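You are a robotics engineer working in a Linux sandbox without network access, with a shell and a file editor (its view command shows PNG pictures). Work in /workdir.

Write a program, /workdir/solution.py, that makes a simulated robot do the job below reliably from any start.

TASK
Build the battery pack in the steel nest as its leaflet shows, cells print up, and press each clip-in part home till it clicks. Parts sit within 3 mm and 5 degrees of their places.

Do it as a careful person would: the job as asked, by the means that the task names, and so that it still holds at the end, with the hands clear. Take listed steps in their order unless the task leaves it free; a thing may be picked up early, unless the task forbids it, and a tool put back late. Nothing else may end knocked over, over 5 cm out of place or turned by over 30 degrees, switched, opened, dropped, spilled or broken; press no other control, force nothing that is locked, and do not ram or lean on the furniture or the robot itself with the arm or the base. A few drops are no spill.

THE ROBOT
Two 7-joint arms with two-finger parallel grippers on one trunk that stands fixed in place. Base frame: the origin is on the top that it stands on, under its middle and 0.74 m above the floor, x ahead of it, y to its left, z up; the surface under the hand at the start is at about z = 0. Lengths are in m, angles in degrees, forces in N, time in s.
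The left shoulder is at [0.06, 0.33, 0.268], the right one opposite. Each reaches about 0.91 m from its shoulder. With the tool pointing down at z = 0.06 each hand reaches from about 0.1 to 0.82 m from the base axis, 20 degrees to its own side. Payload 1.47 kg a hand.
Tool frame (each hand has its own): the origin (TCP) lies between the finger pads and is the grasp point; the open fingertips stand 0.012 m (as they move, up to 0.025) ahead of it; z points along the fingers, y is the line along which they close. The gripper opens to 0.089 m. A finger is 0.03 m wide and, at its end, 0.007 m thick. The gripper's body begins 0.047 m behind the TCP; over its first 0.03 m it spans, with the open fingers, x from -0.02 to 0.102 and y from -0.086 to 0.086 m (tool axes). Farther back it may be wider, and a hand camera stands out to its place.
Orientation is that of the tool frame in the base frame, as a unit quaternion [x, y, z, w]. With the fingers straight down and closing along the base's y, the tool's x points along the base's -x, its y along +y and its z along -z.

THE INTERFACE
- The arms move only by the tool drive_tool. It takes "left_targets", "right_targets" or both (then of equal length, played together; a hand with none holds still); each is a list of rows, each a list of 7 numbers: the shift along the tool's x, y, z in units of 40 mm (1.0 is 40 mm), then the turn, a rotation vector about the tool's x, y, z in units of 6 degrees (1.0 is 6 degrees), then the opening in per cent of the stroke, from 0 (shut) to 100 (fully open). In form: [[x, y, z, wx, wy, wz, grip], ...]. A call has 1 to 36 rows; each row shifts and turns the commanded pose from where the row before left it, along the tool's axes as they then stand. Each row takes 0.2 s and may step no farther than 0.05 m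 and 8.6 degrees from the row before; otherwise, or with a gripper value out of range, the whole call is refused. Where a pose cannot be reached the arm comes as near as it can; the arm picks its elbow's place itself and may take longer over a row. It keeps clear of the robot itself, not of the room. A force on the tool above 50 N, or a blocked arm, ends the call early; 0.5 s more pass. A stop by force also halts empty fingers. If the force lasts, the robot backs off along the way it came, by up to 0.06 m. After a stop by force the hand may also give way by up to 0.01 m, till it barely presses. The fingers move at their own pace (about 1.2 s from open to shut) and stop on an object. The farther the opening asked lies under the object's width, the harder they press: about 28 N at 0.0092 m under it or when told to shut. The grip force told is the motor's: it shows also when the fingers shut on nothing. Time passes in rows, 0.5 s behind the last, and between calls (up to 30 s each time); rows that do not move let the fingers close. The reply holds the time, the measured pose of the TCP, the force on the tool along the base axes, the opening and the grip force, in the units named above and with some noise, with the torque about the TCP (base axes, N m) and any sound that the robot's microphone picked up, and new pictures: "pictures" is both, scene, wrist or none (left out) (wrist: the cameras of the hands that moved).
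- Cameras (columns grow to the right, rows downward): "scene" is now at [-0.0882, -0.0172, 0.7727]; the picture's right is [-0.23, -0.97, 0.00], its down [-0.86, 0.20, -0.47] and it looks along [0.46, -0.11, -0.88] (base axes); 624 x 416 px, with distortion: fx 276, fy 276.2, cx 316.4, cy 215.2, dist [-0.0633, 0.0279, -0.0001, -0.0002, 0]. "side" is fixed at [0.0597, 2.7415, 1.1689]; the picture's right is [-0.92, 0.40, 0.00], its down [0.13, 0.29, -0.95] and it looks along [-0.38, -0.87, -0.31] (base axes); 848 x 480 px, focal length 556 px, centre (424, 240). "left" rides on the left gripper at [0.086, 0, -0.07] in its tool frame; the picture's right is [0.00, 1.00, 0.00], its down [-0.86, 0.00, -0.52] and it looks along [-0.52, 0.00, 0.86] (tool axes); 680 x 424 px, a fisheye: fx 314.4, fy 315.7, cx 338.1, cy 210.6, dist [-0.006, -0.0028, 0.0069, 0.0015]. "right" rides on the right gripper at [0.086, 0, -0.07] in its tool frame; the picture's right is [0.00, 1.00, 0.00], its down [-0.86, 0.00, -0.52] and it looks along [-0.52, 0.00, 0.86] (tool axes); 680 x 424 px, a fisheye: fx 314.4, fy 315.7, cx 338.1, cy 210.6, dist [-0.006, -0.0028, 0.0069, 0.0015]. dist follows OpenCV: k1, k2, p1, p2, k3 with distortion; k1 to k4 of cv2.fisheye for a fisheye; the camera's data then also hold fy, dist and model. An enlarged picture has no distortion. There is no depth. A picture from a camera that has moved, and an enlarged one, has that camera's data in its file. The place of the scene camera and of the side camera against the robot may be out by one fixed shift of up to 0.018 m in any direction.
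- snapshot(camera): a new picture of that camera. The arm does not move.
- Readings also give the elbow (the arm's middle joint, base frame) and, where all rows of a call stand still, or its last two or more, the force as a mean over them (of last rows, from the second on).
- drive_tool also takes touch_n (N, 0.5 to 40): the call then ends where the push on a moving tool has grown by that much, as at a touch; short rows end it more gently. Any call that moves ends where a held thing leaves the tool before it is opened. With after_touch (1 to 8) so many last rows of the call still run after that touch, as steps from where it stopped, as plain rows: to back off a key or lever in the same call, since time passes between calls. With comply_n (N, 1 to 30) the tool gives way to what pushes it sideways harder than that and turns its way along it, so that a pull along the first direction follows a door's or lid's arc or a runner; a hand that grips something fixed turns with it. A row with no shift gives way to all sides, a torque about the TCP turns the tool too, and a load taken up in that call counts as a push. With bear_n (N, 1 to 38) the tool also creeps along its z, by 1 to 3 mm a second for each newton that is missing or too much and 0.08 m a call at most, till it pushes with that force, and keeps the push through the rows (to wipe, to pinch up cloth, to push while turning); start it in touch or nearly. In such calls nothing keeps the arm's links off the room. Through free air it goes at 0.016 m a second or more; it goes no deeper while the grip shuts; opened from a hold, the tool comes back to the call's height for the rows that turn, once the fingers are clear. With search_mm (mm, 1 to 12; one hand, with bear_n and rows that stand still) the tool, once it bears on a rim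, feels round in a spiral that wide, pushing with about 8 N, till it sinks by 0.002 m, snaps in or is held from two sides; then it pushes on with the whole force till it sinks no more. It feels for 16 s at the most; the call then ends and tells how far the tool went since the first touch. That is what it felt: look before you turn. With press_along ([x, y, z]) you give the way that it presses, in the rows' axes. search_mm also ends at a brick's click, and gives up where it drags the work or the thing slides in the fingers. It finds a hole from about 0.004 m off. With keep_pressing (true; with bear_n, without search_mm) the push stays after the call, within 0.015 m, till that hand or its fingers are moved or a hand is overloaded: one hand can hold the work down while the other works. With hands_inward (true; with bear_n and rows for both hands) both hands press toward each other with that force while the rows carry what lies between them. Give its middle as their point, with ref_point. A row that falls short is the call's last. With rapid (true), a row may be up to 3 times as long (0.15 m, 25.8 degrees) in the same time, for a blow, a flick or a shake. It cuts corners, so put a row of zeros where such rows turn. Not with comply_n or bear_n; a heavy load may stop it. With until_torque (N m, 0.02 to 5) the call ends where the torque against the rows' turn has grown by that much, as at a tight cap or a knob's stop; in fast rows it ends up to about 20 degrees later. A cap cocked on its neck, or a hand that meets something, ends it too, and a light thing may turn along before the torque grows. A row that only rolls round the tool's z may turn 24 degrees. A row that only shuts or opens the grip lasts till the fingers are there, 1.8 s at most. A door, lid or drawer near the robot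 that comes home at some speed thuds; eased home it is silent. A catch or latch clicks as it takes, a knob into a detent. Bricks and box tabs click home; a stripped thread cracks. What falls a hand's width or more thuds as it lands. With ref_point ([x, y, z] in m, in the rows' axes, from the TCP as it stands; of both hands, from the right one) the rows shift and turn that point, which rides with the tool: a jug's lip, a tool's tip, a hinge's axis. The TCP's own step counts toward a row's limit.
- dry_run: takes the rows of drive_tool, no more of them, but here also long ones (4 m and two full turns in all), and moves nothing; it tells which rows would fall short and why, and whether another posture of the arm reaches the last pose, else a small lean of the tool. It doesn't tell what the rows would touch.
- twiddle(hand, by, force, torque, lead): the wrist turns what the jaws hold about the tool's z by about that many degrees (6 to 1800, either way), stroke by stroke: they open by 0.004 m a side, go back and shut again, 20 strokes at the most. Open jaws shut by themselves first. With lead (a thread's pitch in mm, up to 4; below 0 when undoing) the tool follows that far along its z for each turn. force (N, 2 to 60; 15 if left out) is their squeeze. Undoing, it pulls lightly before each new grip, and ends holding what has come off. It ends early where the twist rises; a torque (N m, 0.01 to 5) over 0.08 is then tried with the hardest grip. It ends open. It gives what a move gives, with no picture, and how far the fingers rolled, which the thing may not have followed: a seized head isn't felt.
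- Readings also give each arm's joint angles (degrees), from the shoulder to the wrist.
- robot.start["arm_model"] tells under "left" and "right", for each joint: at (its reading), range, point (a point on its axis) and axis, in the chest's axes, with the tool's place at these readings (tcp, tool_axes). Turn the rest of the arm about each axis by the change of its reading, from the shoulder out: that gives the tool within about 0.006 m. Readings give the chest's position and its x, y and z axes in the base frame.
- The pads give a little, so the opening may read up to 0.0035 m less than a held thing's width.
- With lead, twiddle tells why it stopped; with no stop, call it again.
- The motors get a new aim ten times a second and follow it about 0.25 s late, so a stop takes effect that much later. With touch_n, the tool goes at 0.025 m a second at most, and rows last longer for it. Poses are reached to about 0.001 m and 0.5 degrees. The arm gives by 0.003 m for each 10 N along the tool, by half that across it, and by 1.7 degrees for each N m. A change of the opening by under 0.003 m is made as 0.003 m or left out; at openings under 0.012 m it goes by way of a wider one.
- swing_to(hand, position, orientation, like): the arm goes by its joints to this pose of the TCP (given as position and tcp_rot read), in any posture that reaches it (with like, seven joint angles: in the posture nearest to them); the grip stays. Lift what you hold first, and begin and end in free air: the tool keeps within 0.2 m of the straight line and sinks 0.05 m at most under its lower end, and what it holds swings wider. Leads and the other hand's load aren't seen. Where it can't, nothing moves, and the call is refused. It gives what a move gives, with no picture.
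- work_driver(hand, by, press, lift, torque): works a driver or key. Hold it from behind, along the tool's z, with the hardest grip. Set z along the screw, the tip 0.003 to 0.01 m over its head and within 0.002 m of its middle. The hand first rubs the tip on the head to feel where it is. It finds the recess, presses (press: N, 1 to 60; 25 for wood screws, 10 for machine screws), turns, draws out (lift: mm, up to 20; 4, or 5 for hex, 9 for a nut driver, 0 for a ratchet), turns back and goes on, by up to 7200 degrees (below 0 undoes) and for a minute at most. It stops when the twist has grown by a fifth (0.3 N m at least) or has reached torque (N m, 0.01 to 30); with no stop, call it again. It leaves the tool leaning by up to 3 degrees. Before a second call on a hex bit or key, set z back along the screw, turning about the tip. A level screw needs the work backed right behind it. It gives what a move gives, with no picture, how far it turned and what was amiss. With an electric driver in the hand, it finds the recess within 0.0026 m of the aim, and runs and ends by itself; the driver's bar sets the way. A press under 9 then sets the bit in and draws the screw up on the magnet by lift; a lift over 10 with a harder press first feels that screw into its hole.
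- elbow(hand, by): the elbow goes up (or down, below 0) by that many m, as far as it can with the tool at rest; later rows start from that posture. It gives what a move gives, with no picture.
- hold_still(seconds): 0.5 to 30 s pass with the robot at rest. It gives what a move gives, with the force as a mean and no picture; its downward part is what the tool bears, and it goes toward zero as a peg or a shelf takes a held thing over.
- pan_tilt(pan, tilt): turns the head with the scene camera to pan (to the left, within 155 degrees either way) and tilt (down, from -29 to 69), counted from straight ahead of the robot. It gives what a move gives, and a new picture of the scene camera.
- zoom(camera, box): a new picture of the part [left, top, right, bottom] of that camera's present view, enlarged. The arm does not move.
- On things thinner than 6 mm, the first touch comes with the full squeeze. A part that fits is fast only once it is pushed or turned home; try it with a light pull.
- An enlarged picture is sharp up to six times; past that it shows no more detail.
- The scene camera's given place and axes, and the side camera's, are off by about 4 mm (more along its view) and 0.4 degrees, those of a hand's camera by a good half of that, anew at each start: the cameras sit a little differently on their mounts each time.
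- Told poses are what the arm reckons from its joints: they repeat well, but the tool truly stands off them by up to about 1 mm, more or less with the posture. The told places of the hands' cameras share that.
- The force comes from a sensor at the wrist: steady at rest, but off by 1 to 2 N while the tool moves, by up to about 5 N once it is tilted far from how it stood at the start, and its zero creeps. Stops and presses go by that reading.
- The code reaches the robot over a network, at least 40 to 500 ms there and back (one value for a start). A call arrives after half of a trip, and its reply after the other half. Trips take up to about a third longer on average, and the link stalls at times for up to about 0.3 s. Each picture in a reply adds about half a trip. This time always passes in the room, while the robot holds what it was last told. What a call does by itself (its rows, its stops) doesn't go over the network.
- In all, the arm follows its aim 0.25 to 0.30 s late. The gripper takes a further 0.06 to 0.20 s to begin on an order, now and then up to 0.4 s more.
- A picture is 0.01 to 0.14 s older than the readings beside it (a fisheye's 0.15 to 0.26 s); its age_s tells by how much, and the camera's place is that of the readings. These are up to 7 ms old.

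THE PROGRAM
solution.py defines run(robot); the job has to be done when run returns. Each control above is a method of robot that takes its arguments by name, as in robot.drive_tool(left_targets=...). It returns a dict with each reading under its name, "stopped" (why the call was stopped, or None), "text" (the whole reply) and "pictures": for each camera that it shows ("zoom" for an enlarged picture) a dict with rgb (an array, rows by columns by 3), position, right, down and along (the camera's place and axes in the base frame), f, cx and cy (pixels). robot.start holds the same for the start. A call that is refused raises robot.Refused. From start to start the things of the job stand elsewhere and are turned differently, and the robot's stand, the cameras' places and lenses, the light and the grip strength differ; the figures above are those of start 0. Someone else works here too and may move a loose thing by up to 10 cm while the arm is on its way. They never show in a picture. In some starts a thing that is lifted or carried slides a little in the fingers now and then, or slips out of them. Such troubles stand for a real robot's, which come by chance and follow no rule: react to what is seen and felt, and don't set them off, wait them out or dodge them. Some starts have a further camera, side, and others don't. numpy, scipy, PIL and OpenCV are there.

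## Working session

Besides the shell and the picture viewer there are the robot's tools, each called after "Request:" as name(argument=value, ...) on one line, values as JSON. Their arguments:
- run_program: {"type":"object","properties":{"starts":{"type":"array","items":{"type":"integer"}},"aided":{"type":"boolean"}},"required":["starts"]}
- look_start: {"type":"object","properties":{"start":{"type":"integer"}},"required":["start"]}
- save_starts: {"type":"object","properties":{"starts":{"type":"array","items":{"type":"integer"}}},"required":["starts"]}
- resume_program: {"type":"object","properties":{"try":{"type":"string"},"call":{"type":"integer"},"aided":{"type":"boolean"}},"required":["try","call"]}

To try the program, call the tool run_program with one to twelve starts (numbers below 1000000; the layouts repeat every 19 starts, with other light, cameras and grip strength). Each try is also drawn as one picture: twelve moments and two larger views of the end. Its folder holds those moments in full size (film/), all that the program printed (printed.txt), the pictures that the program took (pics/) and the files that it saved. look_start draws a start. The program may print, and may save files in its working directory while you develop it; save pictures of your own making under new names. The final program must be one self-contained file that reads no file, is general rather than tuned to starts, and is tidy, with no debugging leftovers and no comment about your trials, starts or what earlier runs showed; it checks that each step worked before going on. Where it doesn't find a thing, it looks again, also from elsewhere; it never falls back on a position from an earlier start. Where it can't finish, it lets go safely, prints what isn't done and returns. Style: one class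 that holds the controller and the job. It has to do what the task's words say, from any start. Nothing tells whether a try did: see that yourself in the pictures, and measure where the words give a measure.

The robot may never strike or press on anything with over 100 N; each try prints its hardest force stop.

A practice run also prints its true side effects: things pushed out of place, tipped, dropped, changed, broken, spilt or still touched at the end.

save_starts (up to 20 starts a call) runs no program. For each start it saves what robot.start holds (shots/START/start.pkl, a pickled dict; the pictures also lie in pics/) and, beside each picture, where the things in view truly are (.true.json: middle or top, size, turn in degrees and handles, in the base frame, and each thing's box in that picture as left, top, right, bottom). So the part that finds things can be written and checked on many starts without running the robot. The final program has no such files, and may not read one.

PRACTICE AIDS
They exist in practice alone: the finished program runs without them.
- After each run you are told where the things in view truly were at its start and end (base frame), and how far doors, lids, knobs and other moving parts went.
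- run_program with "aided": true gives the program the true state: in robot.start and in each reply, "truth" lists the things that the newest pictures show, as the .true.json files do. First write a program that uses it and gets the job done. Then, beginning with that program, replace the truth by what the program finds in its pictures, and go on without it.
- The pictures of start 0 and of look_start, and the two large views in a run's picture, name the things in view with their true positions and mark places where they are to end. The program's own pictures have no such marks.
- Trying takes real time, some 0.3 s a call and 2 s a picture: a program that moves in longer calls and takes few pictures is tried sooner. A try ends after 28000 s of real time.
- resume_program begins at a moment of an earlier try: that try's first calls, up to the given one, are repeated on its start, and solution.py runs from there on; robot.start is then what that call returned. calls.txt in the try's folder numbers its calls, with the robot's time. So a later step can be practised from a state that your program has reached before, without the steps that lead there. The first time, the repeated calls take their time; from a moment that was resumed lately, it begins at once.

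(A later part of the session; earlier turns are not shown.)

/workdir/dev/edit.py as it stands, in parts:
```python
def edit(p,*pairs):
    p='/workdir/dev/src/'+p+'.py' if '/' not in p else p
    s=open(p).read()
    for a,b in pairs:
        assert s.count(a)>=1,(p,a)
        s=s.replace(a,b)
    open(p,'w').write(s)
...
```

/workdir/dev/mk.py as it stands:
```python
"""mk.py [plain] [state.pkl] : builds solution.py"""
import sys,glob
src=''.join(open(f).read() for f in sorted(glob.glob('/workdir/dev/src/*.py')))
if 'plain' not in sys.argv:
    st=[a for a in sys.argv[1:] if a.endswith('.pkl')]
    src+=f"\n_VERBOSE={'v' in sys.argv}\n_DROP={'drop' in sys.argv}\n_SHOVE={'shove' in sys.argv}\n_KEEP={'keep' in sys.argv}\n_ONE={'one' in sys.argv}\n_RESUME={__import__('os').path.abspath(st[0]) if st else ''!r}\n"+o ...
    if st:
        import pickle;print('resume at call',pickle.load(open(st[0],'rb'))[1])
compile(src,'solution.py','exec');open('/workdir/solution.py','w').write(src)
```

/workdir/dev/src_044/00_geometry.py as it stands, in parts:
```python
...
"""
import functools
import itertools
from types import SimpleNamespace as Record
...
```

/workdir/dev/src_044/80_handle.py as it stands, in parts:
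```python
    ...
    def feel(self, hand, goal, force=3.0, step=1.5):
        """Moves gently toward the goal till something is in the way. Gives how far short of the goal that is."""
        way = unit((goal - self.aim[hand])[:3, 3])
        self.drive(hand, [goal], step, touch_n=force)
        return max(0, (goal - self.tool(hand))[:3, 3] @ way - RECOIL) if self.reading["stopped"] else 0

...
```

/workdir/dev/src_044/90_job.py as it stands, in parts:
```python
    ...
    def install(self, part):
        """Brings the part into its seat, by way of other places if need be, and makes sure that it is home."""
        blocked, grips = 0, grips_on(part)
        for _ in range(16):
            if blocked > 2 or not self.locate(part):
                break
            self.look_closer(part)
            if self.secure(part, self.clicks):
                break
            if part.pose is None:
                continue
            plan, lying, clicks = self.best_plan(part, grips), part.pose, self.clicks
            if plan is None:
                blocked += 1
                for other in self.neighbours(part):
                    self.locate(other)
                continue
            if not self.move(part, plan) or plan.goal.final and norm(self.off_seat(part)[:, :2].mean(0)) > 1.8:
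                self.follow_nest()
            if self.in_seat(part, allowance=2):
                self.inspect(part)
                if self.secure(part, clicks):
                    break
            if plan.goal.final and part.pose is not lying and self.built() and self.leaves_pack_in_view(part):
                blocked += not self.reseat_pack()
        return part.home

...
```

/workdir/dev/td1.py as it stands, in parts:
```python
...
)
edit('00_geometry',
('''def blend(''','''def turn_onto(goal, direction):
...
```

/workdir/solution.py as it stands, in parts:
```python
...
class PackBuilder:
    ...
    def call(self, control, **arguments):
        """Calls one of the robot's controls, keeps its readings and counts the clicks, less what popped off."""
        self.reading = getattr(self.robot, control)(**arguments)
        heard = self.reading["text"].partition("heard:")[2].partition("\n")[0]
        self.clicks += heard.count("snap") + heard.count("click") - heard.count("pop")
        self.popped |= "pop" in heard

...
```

```bash
cd /workdir/dev; cat > fz.py <<'EOF'
import glob,re
for d in sorted(glob.glob('/workdir/runs/04[0-46]_start*')+glob.glob('/workdir/runs/03[4-9]_start*')):
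    try: L=open(d+'/log.txt').read().split('\n')
    except: continue
    on=False;out=[]
    for i,l in enumerate(L):
        s=l.strip()
        if s.startswith('install(fuse'): on=True
        if s.startswith('install(cover'): on=False
        if not on: continue
        if s.startswith('best_plan'): plan=s.split('->')[1].split()[1:2]
        m=re.match(r"#\d+ drive \{\} p\[(.*?)\] F\[(.*?)\]",s)
        prev=L[i-1].strip()
        if m and prev.startswith('feel('):
            z=[];j=i
            while True:
                m=re.match(r"#\d+ drive \{\} p\[(.*?)\] F\[(.*?)\]",L[j].strip())
                if not m: break
                z.append((float(m.group(1).split()[2]),float(m.group(2).split()[2])));j+=1
            nxt=[x.strip() for x in L[j:j+25] if x.strip().startswith('<inspect')]
            if z[-1][1]<30: out.append(f"{plan} feel{prev.split('->')[1]} dz{z[0][0]-z[-1][0]:.1f} F{z[-1][1]:.0f} n{len(z)} {nxt[0].split()[-1] if nxt else '?'}")
    print(d.split('/')[-1],' | '.join(out))
EOF
python fz.py | cut -c1-200 | tail -70
```

```text
035_start88 ['rough'] feel 2.31 dz0.0 F0 n1 ? | ['holder'] feel 1.88 dz0.0 F0 n1 ? | ['SEAT'] feel 6.50 dz2.3 F20 n7 off2.3,5.2 | ['SEAT'] feel 7.23 dz4.3 F16 n6 off0.7,0.9
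035_start89 ['rough'] feel 2.88 dz0.0 F0 n1 ? | ['holder'] feel 2.40 dz0.0 F0 n1 ? | ['holder'] feel 4.37 dz1.9 F3 n2 off2.3,4.9 | ['SEAT'] feel 3.75 dz1.7 F12 n3 off2.3,4.9 | ['SEAT'] feel 8.02 dz4.4
035_start90 ['rough'] feel 3.21 dz-1.7 F5 n2 ? | ['holder'] feel 2.14 dz0.0 F1 n1 ? | ['SEAT'] feel 6.45 dz2.5 F21 n7 off0.2,4.3 | ['SEAT'] feel 7.81 dz4.1 F17 n6 off0.6,0.7
035_start91 ['holder'] feel 2.08 dz0.0 F1 n1 ? | ['holder'] feel 3.27 dz0.1 F22 n4 ? | ['SEAT'] feel 6.76 dz2.8 F20 n6 off0.6,4.4 | ['SEAT'] feel 7.38 dz4.1 F13 n5 off0.6,0.7
035_start92 ['rough'] feel 2.87 dz0.0 F2 n1 ? | ['holder'] feel 1.57 dz0.0 F1 n1 ? | ['holder'] feel 2.05 dz0.0 F1 n1 ? | ['holder'] feel 2.02 dz0.0 F8 n1 ? | ['SEAT'] feel 3.57 dz1.5 F21 n6 off2.5,5.
035_start93 ['rough'] feel 2.53 dz0.0 F1 n1 ? | ['holder'] feel 2.11 dz0.0 F-2 n1 ? | ['holder'] feel 5.45 dz2.9 F4 n3 ? | ['SEAT'] feel 6.13 dz2.6 F21 n6 off0.5,3.8 | ['SEAT'] feel 6.50 dz3.4 F15 n5 
035_start94 
035_start95 ['holder'] feel 3.71 dz0.0 F-0 n1 ? | ['SEAT'] feel 3.49 dz1.7 F10 n3 off1.5,4.4 | ['SEAT'] feel 7.58 dz3.7 F14 n5 off0.9,0.8
035_start96 ['rough'] feel 2.88 dz0.0 F1 n1 ? | ['holder'] feel 2.75 dz0.0 F-1 n1 ? | ['holder'] feel 6.74 dz1.0 F19 n3 off1.0,3.7 | ['SEAT'] feel 4.67 dz2.6 F18 n4 off1.0,3.7 | ['SEAT'] feel 7.12 dz3
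035_start97 ['rough'] feel 3.34 dz0.0 F-0 n1 ? | ['holder'] feel 2.20 dz0.0 F1 n1 ? | ['SEAT'] feel 5.54 dz2.5 F20 n8 off1.8,4.1 | ['SEAT'] feel 6.79 dz3.6 F15 n5 off0.7,0.6
035_start98 ['rough'] feel 3.10 dz0.0 F4 n1 ? | ['holder'] feel 2.26 dz0.0 F0 n1 ? | ['SEAT'] feel 4.55 dz1.6 F22 n6 off1.3,5.1 | ['SEAT'] feel 8.31 dz4.9 F22 n7 off0.6,0.5
035_start99 ['rough'] feel 2.47 dz0.0 F-1 n1 ? | ['holder'] feel 1.83 dz0.0 F-0 n1 ? | ['holder'] feel 6.76 dz3.6 F-0 n3 ? | ['SEAT'] feel 5.98 dz2.5 F21 n6 off1.8,4.3 | ['SEAT'] feel 7.43 dz2.9 F14 n
036_start100 ['rough'] feel 2.66 dz0.0 F5 n1 ? | ['holder'] feel 2.07 dz0.0 F1 n1 ? | ['SEAT'] feel 7.41 dz1.8 F20 n4 off0.9,5.1 | ['SEAT'] feel 7.80 dz4.7 F16 n6 off1.1,0.5
036_start101 ['holder'] feel 2.60 dz0.0 F2 n1 ? | ['holder'] feel 6.57 dz1.3 F22 n4 off1.2,4.0 | ['SEAT'] feel 5.73 dz2.5 F20 n5 off1.2,4.0 | ['SEAT'] feel 7.38 dz3.8 F16 n5 off0.8,0.5
036_start102 ['rough'] feel 3.05 dz0.0 F1 n1 ? | ['rough'] feel 3.26 dz0.0 F0 n1 ? | ['holder'] feel 2.06 dz0.0 F1 n1 ? | ['rough'] feel 2.54 dz0.0 F1 n1 ? | ['holder'] feel 2.01 dz0.0 F3 n1 ? | ['SEA
036_start103 ['rough'] feel 2.02 dz0.0 F4 n1 ? | ['rough'] feel 2.57 dz0.0 F3 n1 ? | ['holder'] feel 2.02 dz0.0 F2 n1 ? | ['SEAT'] feel 6.15 dz3.6 F19 n7 off0.7,2.9 | ['SEAT'] feel 5.79 dz2.6 F14 n4 o
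036_start104 ['rough'] feel 3.18 dz0.0 F1 n1 ? | ['holder'] feel 2.00 dz0.0 F1 n1 ? | ['holder'] feel 6.89 dz0.7 F19 n6 ? | ['holder'] feel 2.02 dz0.0 F2 n1 ? | ['SEAT'] feel 4.32 dz2.3 F20 n6 off1.0,
036_start105 ['rough'] feel 3.14 dz0.0 F0 n1 ? | ['holder'] feel 1.97 dz0.0 F2 n1 ? | ['SEAT'] feel 5.65 dz3.0 F20 n10 off0.9,3.7 | ['SEAT'] feel 7.13 dz3.1 F17 n5 off0.5,0.7
036_start106 ['rough'] feel 3.50 dz0.0 F0 n1 ? | ['holder'] feel 2.59 dz0.0 F1 n1 ? | ['holder'] feel 3.93 dz0.1 F22 n3 ? | ['SEAT'] feel 5.18 dz1.3 F20 n6 off0.7,4.5 | ['SEAT'] feel 8.34 dz4.2 F13 n5
036_start107 ['rough'] feel 2.82 dz0.0 F-1 n1 ? | ['holder'] feel 2.14 dz0.0 F-0 n1 ? | ['holder'] feel 4.84 dz2.0 F0 n2 ? | ['SEAT'] feel 6.36 dz2.3 F19 n8 off0.9,4.8 | ['SEAT'] feel 7.83 dz4.4 F20 n
036_start108 ['rough'] feel 2.90 dz0.0 F1 n1 ? | ['holder'] feel 1.84 dz0.0 F-2 n1 ? | ['SEAT'] feel 5.95 dz2.6 F20 n7 off0.9,4.6 | ['SEAT'] feel 7.69 dz4.1 F16 n6 off0.8,1.1
036_start109 ['rough'] feel 3.68 dz0.1 F0 n4 ? | ['rough'] feel 2.77 dz0.0 F3 n1 ? | ['holder'] feel 2.27 dz0.0 F1 n1 ? | ['holder'] feel 7.09 dz1.0 F20 n10 ? | ['rough'] feel 2.48 dz0.0 F-0 n1 ? | ['
036_start110 ['holder'] feel 1.95 dz0.0 F0 n1 ? | ['holder'] feel 7.10 dz0.7 F20 n4 off1.8,5.7 | ['SEAT'] feel 3.56 dz0.4 F20 n5 off1.8,5.7 | ['SEAT'] feel 8.11 dz5.0 F18 n6 off1.1,1.0
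036_start111 ['rough'] feel 2.99 dz0.0 F1 n1 ? | ['holder'] feel 2.28 dz0.0 F2 n1 ? | ['holder'] feel 4.83 dz0.2 F22 n5 off3.5,6.0 | ['SEAT'] feel 3.14 dz1.3 F11 n3 off3.5,6.0 | ['SEAT'] feel 8.41 dz5
037_start112 ['rough'] feel 3.05 dz0.0 F-0 n1 ? | ['SEAT'] feel 6.40 dz2.9 F19 n6 off1.1,4.1 | ['SEAT'] feel 6.74 dz3.9 F16 n5 off0.8,0.7
037_start113 ['holder'] feel 1.47 dz0.0 F1 n1 ? | ['holder'] feel 6.30 dz1.6 F0 n2 ? | ['SEAT'] feel 7.72 dz3.0 F20 n7 off0.9,4.9 | ['SEAT'] feel 7.24 dz4.3 F17 n6 off0.6,1.1
037_start114 ['rough'] feel 2.76 dz0.0 F0 n1 ? | ['holder'] feel 2.19 dz0.0 F1 n1 ? | ['SEAT'] feel 5.16 dz1.9 F19 n6 off2.0,4.3 | ['SEAT'] feel 6.79 dz2.8 F14 n5 off0.9,1.3
037_start115 ['rough'] feel 2.92 dz0.0 F1 n1 ? | ['rough'] feel 3.58 dz0.0 F1 n1 ? | ['holder'] feel 2.39 dz0.0 F1 n1 ? | ['SEAT'] feel 4.11 dz1.9 F20 n6 off1.9,5.0 | ['SEAT'] feel 8.41 dz4.2 F18 n6 o
037_start116 ['rough'] feel 3.01 dz0.0 F0 n1 ? | ['holder'] feel 2.41 dz0.0 F0 n1 ? | ['SEAT'] feel 4.84 dz0.5 F19 n6 off2.8,5.8 | ['SEAT'] feel 8.68 dz4.9 F13 n5 off1.5,0.8
037_start117 ['rough'] feel 3.25 dz0.0 F1 n1 ? | ['holder'] feel 2.24 dz0.0 F1 n1 ? | ['SEAT'] feel 5.70 dz2.3 F22 n6 off1.7,4.8 | ['SEAT'] feel 7.50 dz4.0 F16 n6 off0.7,0.6
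037_start118 ['rough'] feel 2.94 dz0.0 F1 n1 ? | ['holder'] feel 2.29 dz0.0 F0 n1 ? | ['holder'] feel 3.77 dz0.1 F21 n3 off1.1,4.8 | ['SEAT'] feel 5.71 dz2.1 F20 n5 off1.1,4.8 | ['SEAT'] feel 7.87 dz4
037_start119 ['rough'] feel 2.49 dz0.0 F-0 n1 ? | ['holder'] feel 2.01 dz0.0 F0 n1 ? | ['rough'] feel 2.49 dz0.0 F-1 n1 ? | ['holder'] feel 2.08 dz0.0 F-1 n1 ? | ['SEAT'] feel 7.67 dz1.8 F20 n5 off0.7
037_start120 ['holder'] feel 2.01 dz0.0 F0 n1 ? | ['holder'] feel 4.57 dz0.1 F22 n3 off1.5,6.8 | ['SEAT'] feel 5.38 dz0.4 F21 n4 off1.5,6.8 | ['SEAT'] feel 9.81 dz6.4 F17 n7 off0.8,0.5
037_start121 ['rough'] feel 3.02 dz0.0 F-0 n1 ? | ['rough'] feel 3.55 dz0.0 F0 n1 ? | ['holder'] feel 2.46 dz0.0 F0 n1 ? | ['holder'] feel 6.45 dz4.3 F-1 n3 off0.9,5.5 | ['SEAT'] feel 4.73 dz0.4 F19 n
037_start122 ['rough'] feel 2.35 dz0.0 F4 n1 ? | ['holder'] feel 2.28 dz0.0 F0 n1 ? | ['holder'] feel 2.16 dz0.0 F0 n1 ? | ['SEAT'] feel 4.75 dz2.1 F20 n7 off1.4,4.5 | ['SEAT'] feel 7.44 dz4.4 F18 n6 
037_start123 ['rough'] feel 3.36 dz0.0 F1 n1 ? | ['holder'] feel 2.38 dz0.0 F1 n1 ? | ['SEAT'] feel 5.15 dz1.7 F19 n8 off1.4,4.1 | ['SEAT'] feel 7.43 dz3.5 F16 n5 off1.1,0.7
038_start120 
039_start120 
042_start100 ['rough'] feel 2.78 dz0.0 F-0 n1 ? | ['holder'] feel 1.89 dz0.0 F1 n1 ? | ['SEAT'] feel 5.86 dz1.5 F20 n5 off0.9,5.5 | ['SEAT'] feel 8.10 dz5.2 F18 n7 off0.7,0.5
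042_start101 ['holder'] feel 2.29 dz0.0 F1 n1 ? | ['holder'] feel 5.47 dz0.1 F24 n4 ? | ['SEAT'] feel 4.74 dz1.4 F22 n5 off1.3,4.6 | ['SEAT'] feel 7.75 dz4.3 F20 n6 off0.9,0.6
042_start102 ['rough'] feel 2.92 dz0.0 F3 n1 ? | ['holder'] feel 2.26 dz0.0 F3 n1 ? | ['holder'] feel 6.57 dz5.0 F4 n3 off1.4,6.7 | ['SEAT'] feel 4.93 dz0.3 F21 n4 off1.4,6.7 | ['SEAT'] feel 9.28 dz5.
042_start103 ['rough'] feel 2.30 dz0.0 F4 n1 ? | ['holder'] feel 2.01 dz0.0 F2 n1 ? | ['SEAT'] feel 5.49 dz1.7 F20 n9 off1.6,4.6 | ['SEAT'] feel 7.78 dz4.3 F14 n5 off0.7,0.7
042_start104 ['rough'] feel 3.20 dz0.0 F1 n1 ? | ['holder'] feel 2.10 dz0.0 F1 n1 ? | ['holder'] feel 6.39 dz2.7 F21 n6 ? | ['SEAT'] feel 4.29 dz0.5 F19 n4 off1.4,6.4 | ['SEAT'] feel 8.79 dz5.4 F15 n6
042_start105 ['rough'] feel 3.39 dz0.0 F-0 n1 ? | ['holder'] feel 2.16 dz0.0 F2 n1 ? | ['SEAT'] feel 5.70 dz2.6 F20 n6 off1.7,4.8 | ['SEAT'] feel 8.23 dz4.2 F17 n6 off0.7,0.8
042_start106 ['rough'] feel 3.09 dz0.0 F0 n1 ? | ['holder'] feel 2.74 dz0.0 F1 n1 ? | ['holder'] feel 4.53 dz2.0 F-0 n2 ? | ['SEAT'] feel 5.44 dz2.3 F20 n5 off1.1,3.7 | ['SEAT'] feel 7.07 dz3.1 F16 n5
042_start107 ['rough'] feel 3.11 dz0.0 F-0 n1 ? | ['holder'] feel 2.42 dz0.0 F0 n1 ? | ['rough'] feel 3.94 dz0.0 F0 n1 ? | ['holder'] feel 2.36 dz0.0 F0 n1 ? | ['holder'] feel 3.43 dz0.0 F22 n3 off0.8
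043_start101 ['holder'] feel 2.37 dz0.0 F1 n1 ? | ['holder'] feel 4.45 dz0.0 F21 n3 ? | ['SEAT'] feel 6.17 dz1.4 F19 n6 off0.4,5.1 | ['SEAT'] feel 8.03 dz4.6 F17 n6 off0.7,0.5
043_start107 ['rough'] feel 2.95 dz0.0 F-1 n1 ? | ['rough'] feel 3.41 dz0.0 F1 n1 ? | ['holder'] feel 2.10 dz0.0 F-1 n1 ? | ['holder'] feel 6.81 dz4.3 F0 n3 ? | ['SEAT'] feel 6.83 dz2.9 F19 n8 off0.7,
043_start108 ['rough'] feel 2.81 dz0.0 F4 n1 ? | ['holder'] feel 2.04 dz0.0 F-2 n1 ? | ['holder'] feel 2.04 dz0.0 F0 n1 ? | ['SEAT'] feel 5.46 dz1.9 F23 n7 off3.6,1.8 | ['SEAT'] feel 7.94 dz4.6 F17 n6
043_start109 ['rough'] feel 3.16 dz-1.6 F6 n2 ? | ['holder'] feel 2.05 dz0.0 F0 n1 ? | ['holder'] feel 2.30 dz0.0 F6 n1 ? | ['SEAT'] feel 5.80 dz2.6 F19 n9 off0.7,4.0 | ['SEAT'] feel 6.97 dz2.6 F13 n4
043_start110 
043_start111 ['rough'] feel 2.63 dz0.0 F2 n1 ? | ['holder'] feel 1.98 dz0.0 F1 n1 ? | ['holder'] feel 3.60 dz0.2 F23 n3 ? | ['SEAT'] feel 5.28 dz2.7 F20 n6 off1.1,4.2 | ['SEAT'] feel 6.76 dz3.8 F20 n6
043_start112 ['rough'] feel 2.28 dz0.0 F-0 n1 ? | ['holder'] feel 1.95 dz0.0 F0 n1 ? | ['SEAT'] feel 6.97 dz2.9 F21 n6 off1.9,9.0 | ['SEAT'] feel 7.91 dz5.2 F16 n7 off0.3,0.2
043_start113 ['holder'] feel 1.31 dz0.0 F1 n1 ? | ['holder'] feel 3.59 dz0.1 F22 n4 ? | ['SEAT'] feel 6.97 dz2.5 F21 n6 off0.8,5.0 | ['SEAT'] feel 7.19 dz4.4 F20 n7 off0.8,1.1
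043_start114 ['rough'] feel 2.64 dz0.0 F0 n1 ? | ['holder'] feel 2.17 dz0.0 F1 n1 ? | ['SEAT'] feel 5.25 dz1.9 F21 n6 off0.8,4.4 | ['SEAT'] feel 6.82 dz2.8 F14 n5 off0.7,1.4
043_start115 ['rough'] feel 3.20 dz0.0 F1 n1 ? | ['holder'] feel 2.20 dz0.0 F1 n1 ? | ['rough'] feel 2.30 dz0.0 F2 n1 ? | ['rough'] feel 2.75 dz0.0 F2 n1 ?
044_start76 ['rough'] feel 2.91 dz0.0 F1 n1 ? | ['holder'] feel 2.46 dz0.0 F2 n1 ? | ['holder'] feel 5.27 dz3.7 F1 n2 ? | ['SEAT'] feel 5.59 dz2.7 F19 n6 off0.7,3.7 | ['SEAT'] feel 6.70 dz2.9 F16 n5 o
044_start77 ['rough'] feel 2.79 dz0.0 F-0 n1 ? | ['holder'] feel 2.09 dz0.0 F-1 n1 ? | ['holder'] feel 1.82 dz0.0 F-1 n1 ? | ['holder'] feel 3.55 dz0.1 F20 n3 ? | ['rough'] feel 2.77 dz0.0 F-2 n1 ? | 
044_start78 ['rough'] feel 3.62 dz0.0 F-1 n1 ? | ['holder'] feel 2.08 dz0.0 F-0 n1 ? | ['SEAT'] feel 5.17 dz2.0 F18 n5 off2.8,5.5 | ['SEAT'] feel 8.33 dz5.5 F19 n7 off0.9,0.5
044_start79 ['rough'] feel 3.10 dz0.0 F4 n1 ? | ['holder'] feel 1.82 dz0.0 F2 n1 ? | ['rough'] feel 2.95 dz0.0 F1 n1 ? | ['holder'] feel 2.34 dz0.0 F3 n1 ? | ['SEAT'] feel 5.17 dz2.6 F19 n6 off0.7,3.6
044_start80 ['rough'] feel 2.36 dz0.0 F-0 n1 ? | ['holder'] feel 2.18 dz0.0 F1 n1 ? | ['holder'] feel 3.97 dz0.1 F20 n3 ? | ['rough'] feel 3.13 dz0.0 F-1 n1 ? | ['holder'] feel 2.32 dz0.0 F2 n1 ? | ['
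044_start81 ['rough'] feel 2.38 dz0.0 F1 n1 ? | ['holder'] feel 1.79 dz0.0 F2 n1 ? | ['holder'] feel 4.34 dz1.2 F2 n2 ? | ['rough'] feel 2.75 dz0.0 F2 n1 ? | ['holder'] feel 1.89 dz0.0 F2 n1 ? | ['SEA
044_start82 ['holder'] feel 1.68 dz0.0 F4 n1 ? | ['holder'] feel 5.06 dz0.2 F24 n4 ? | ['rough'] feel 2.44 dz0.0 F1 n1 ? | ['holder'] feel 2.04 dz0.0 F2 n1 ? | ['holder'] feel 5.10 dz0.4 F24 n4 ? | ['
044_start83 ['rough'] feel 2.79 dz0.0 F1 n1 ? | ['holder'] feel 2.21 dz0.0 F0 n1 ? | ['holder'] feel 3.18 dz0.0 F1 n1 ? | ['holder'] feel 3.89 dz0.3 F23 n5 ? | ['SEAT'] feel 6.19 dz3.4 F20 n7 off1.2,4
046_start106 ['rough'] feel 3.26 dz0.0 F1 n1 ? | ['holder'] feel 2.41 dz0.0 F1 n1 ? | ['SEAT'] feel 3.82 dz0.6 F19 n5 off3.0,5.9 | ['SEAT'] feel 9.60 dz5.4 F17 n6 off0.9,0.8
046_start118 ['rough'] feel 2.54 dz0.0 F1 n1 ? | ['holder'] feel 2.20 dz0.0 F0 n1 ? | ['holder'] feel 6.70 dz0.3 F20 n6 ? | ['rough'] feel 2.90 dz0.0 F1 n1 ? | ['holder'] feel 2.06 dz0.0 F2 n1 ? | ['S
046_start137 ['rough'] feel 2.65 dz0.0 F1 n1 ? | ['rough'] feel 2.28 dz0.0 F1 n1 ? | ['holder'] feel 2.22 dz0.0 F1 n1 ? | ['rough'] feel 3.25 dz0.0 F0 n1 ? | ['holder'] feel 2.24 dz0.0 F2 n1 ? | ['SEA
046_start140 ['rough'] feel 2.92 dz0.0 F0 n1 ? | ['rough'] feel 2.78 dz0.0 F1 n1 ? | ['holder'] feel 2.17 dz0.0 F-4 n1 ? | ['SEAT'] feel 5.14 dz2.0 F20 n6 off0.9,3.8 | ['SEAT'] feel 6.69 dz3.4 F16 n5 
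046_start144 ['rough'] feel 2.33 dz0.0 F-0 n1 ? | ['holder'] feel 2.18 dz0.0 F-2 n1 ? | ['holder'] feel 2.75 dz0.1 F18 n14 ? | ['rough'] feel 2.81 dz0.0 F0 n1 ? | ['holder'] feel 2.18 dz0.0 F-3 n1 ? |
046_start147 ['rough'] feel 3.19 dz0.1 F0 n4 ? | ['rough'] feel 2.19 dz0.0 F0 n1 ? | ['holder'] feel 2.35 dz0.0 F0 n1 ? | ['rough'] feel 3.67 dz0.0 F0 n1 ? | ['holder'] feel 2.33 dz0.0 F1 n1 ? | ['hol
```

```bash
cd /workdir/dev; sed -i 's/for _ in range(16):/for _ in range(24):/' src/90_job.py; grep -n "range(24)" src/*.py; python mk.py plain; diff final_045.py ../solution.py; awk 'length>120' ../solution.py | wc -l; python -m pyflakes ../solution.py 2>&1 | head
```

```text
src/90_job.py:66:        for _ in range(24):
364a365
> LOW_ELBOW = 470
822a824,829
>     def lift_elbow(self, hand):
>         """Raises the elbow if it has sunk, so that it stays clear of what lies beside the arm."""
>         if 1000 * self.reading[hand + "_elbow"][2] < LOW_ELBOW:
>             self.call("elbow", hand=hand, by=0.25)
>             self.aim[hand], self.agreed[hand] = self.tool(hand), 1
> 
824a832
>         self.lift_elbow(hand)
830a839,840
>         if arrived:
>             self.lift_elbow(hand)
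1849c1859
<         for _ in range(16):
---
>         for _ in range(24):
0
python3.13: No module named pyflakes
```

```bash
cd /workdir/runs; grep -h "LIFT\|elbow REFUSED" 046_*/log.txt | sed 's/^ *//' | cut -c1-140 | awk '{print}' | head -40; grep -c LIFT 046_*/log.txt
```

```text
#39 LIFT 463->498 j[ -25.2  -49.6   -6.4  136.7   -0.3  108.  -163.6] gap88.7 g0 None
#277 LIFT 425->489 j[  62.7  -52.2   -0.8  166.   -18.9   59.1 -109. ] gap88.7 g0 None
#868 LIFT 427->560 j[  20.6  -17.3  -36.6  155.4   32.8   67.5 -171.9] gap88.7 g0 None
#44 LIFT 426->426 j[ 66.7 -68.1  -6.  148.5   1.1  85.8 -26.1] gap88.8 g0 None
#47 LIFT 426->426 j[ 66.7 -68.1  -6.  148.5   1.1  85.8 -26.1] gap88.8 g0 None
#54 LIFT 430->435 j[  88.8  -65.6  -13.3  176.8  -27.6   61.1 -116.1] gap88.8 g0 None
#57 LIFT 435->435 j[  88.8  -65.7  -13.4  176.8  -27.7   61.1 -116.1] gap88.8 g0 None
#190 LIFT 411->547 j[ 146.4   29.  -150.6  161.9   45.3   58.7  123.6] gap88.8 g0 None
#254 LIFT 469->484 j[  76.6  -53.2  -18.1  165.4  -30.2   54.6 -131.1] gap88.8 g0 None
#316 LIFT 420->543 j[ 78.1 -32.5 -12.8 177.  -23.3  34.1 106.3] gap42.9 g0 None
#370 LIFT 325->550 j[  78.5  -17.5  -82.4  170.2   77.1   54.9 -163.9] gap28.1 g17 None
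#44 LIFT 423->423 j[ 67.1 -68.7  -6.2 149.    0.9  85.5 -25.3] gap88.9 g0 None
#47 LIFT 423->423 j[ 67.1 -68.7  -6.2 149.    0.9  85.5 -25.3] gap88.9 g0 None
#267 LIFT 353->535 j[ 91.7 -34.5 -30.1 175.5 -37.7  38.9 116.2] gap43.1 g0 None
#304 LIFT 458->553 j[ 76.7 -24.4 -34.7 157.7 -23.9  67.4 -98.2] gap88.9 g0 None
#327 LIFT 389->556 j[  78.7  -12.2  -81.6  169.8   79.9   59.6 -165.4] gap22.0 g0 None
#623 LIFT 426->482 j[ -15.3  -54.3   -5.3  138.4    2.8  109.5 -152.4] gap88.4 g0 None
#736 LIFT 464->465 j[ 61.5  38.7 -11.3 103.8 -25.6  89.8 154.1] gap25.5 g0 None
#747 LIFT 463->463 j[ 61.7  39.  -11.5 103.3 -25.7  90.4 153.8] gap18.7 g26 None
#1018 LIFT 465->465 j[ 36.6 -58.7   2.4 134.8   3.5  88.7  -6.4] gap88.9 g0 None
#1021 LIFT 465->465 j[ 36.6 -58.7   2.4 134.8   3.5  88.7  -6.4] gap88.9 g0 None
#1040 LIFT 424->479 j[  -9.9  -55.    -8.   138.7    1.5  109.2 -148.1] gap88.9 g0 None
#1058 LIFT 369->553 j[ 14.3 -24.7  32.8 158.6  18.8  44.3 131.7] gap29.9 g0 None
#1086 LIFT 393->540 j[ -44.4   16.6   55.2  152.3   88.3   44.6 -159. ] gap26.0 g0 None
#1164 LIFT 397->524 j[-96.6  40.5 164.6 158.  -31.8  59.2 -92.7] gap88.9 g0 None
#1195 LIFT 401->535 j[-102.1   35.9  163.1  154.9  -25.8   63.   -73.2] gap88.9 g0 None
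#1200 LIFT 458->485 j[-109.2  -34.4  148.    81.7   20.6   88.6    6.6] gap88.9 g0 None
#39 LIFT 455->481 j[ -17.3  -54.4   -3.8  138.4    3.7  110.  -153.4] gap88.9 g0 None
#310 LIFT 458->492 j[  61.3  -51.2   -2.7  167.1  -14.6   49.3 -142.5] gap86.6 g0 None
#821 LIFT 408->434 j[  46.1   46.1    4.7   89.3   27.4   97.4 -154.3] gap25.8 g0 None
#832 LIFT 431->431 j[  45.1   46.6    6.1   88.5   26.6   98.  -153.8] gap18.6 g28 None
#39 LIFT 442->497 j[ -20.4  -49.8   -8.9  136.1   -1.6  108.3 -160.4] gap88.8 g0 None
#215 LIFT 448->491 j[ 130.7  -42.9  -75.7  148.3  126.1  -37.3 -174.3] gap36.0 g16 None
#241 LIFT 452->489 j[ 130.8  -43.6  -75.9  149.1  124.2  -37.  -172.4] gap88.8 g0 None
#385 LIFT 461->486 j[  53.3  -52.9    8.1  166.   -10.1   57.5 -116.4] gap88.3 g0 None
#585 LIFT 462->463 j[ 46.8  39.1   6.4 130.2  -6.6 -43.8  -3.5] gap25.7 g0 None
#596 LIFT 464->464 j[ 46.9  38.6   6.9 130.6  -6.2 -43.6  -3.6] gap18.7 g25 None
#600 LIFT 424->429 j[ 73.4  47.1  -1.4  89.8  55.2  13.4 111.6] gap18.7 g24 None
#626 LIFT 437->437 j[ 73.6  45.4  -2.2  90.1  54.   15.2 112.8] gap88.8 g0 None
#629 LIFT 407->407 j[57.3 52.1 11.7 66.4 14.1 50.8 16.3] gap88.8 g0 None
046_start106/log.txt:3
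046_start118/log.txt:8
046_start137/log.txt:16
046_start140/log.txt:4
046_start144/log.txt:24
046_start147/log.txt:25
```

```bash
cd /workdir/dev; head -24 src/00_geometry.py; python - <<'EOF'
from edit import *
edit('40_arm',('''            self.call("elbow", hand=hand, by=0.25)
''','''            with contextlib.suppress(self.robot.Refused):
                self.call("elbow", hand=hand, by=0.25)
'''))
edit('00_geometry',('import functools\n','import contextlib\nimport functools\n'))
EOF
python mk.py plain; diff final_045.py ../solution.py; cp -r src src_047; cp ../solution.py final_047.py
```

```text
"""Builds the battery pack in its steel nest, as the leaflet shows.

Every part is found and measured with the hand cameras, by matching its drawing against the edges
and colours in the pictures. A planner picks a grip that is clear both where the part lies and
where it goes; a part that lies wrong is first stood up on the kit board. Each part is looked at
again in the hand and in its seat, and the clip-in parts are pressed home with the shut fingertips.

Lengths are in mm, angles in degrees, forces in N. A pose is a 4 x 4 matrix.
"""
import functools
import itertools
from types import SimpleNamespace as Record

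import cv2
import numpy as np
from numpy.lib.stride_tricks import sliding_window_view
from numpy.linalg import inv, norm
from scipy.spatial.transform import Rotation

# ---------------------------------------------------------------------------------- geometry

X, Y, Z = np.eye(3)
HANDS = ("right", "left")

9a10
> import contextlib
364a366
> LOW_ELBOW = 470
822a825,831
>     def lift_elbow(self, hand):
>         """Raises the elbow if it has sunk, so that it stays clear of what lies beside the arm."""
>         if 1000 * self.reading[hand + "_elbow"][2] < LOW_ELBOW:
>             with contextlib.suppress(self.robot.Refused):
>                 self.call("elbow", hand=hand, by=0.25)
>             self.aim[hand], self.agreed[hand] = self.tool(hand), 1
> 
824a834
>         self.lift_elbow(hand)
830a841,842
>         if arrived:
>             self.lift_elbow(hand)
1849c1861
<         for _ in range(16):
---
>         for _ in range(24):
```

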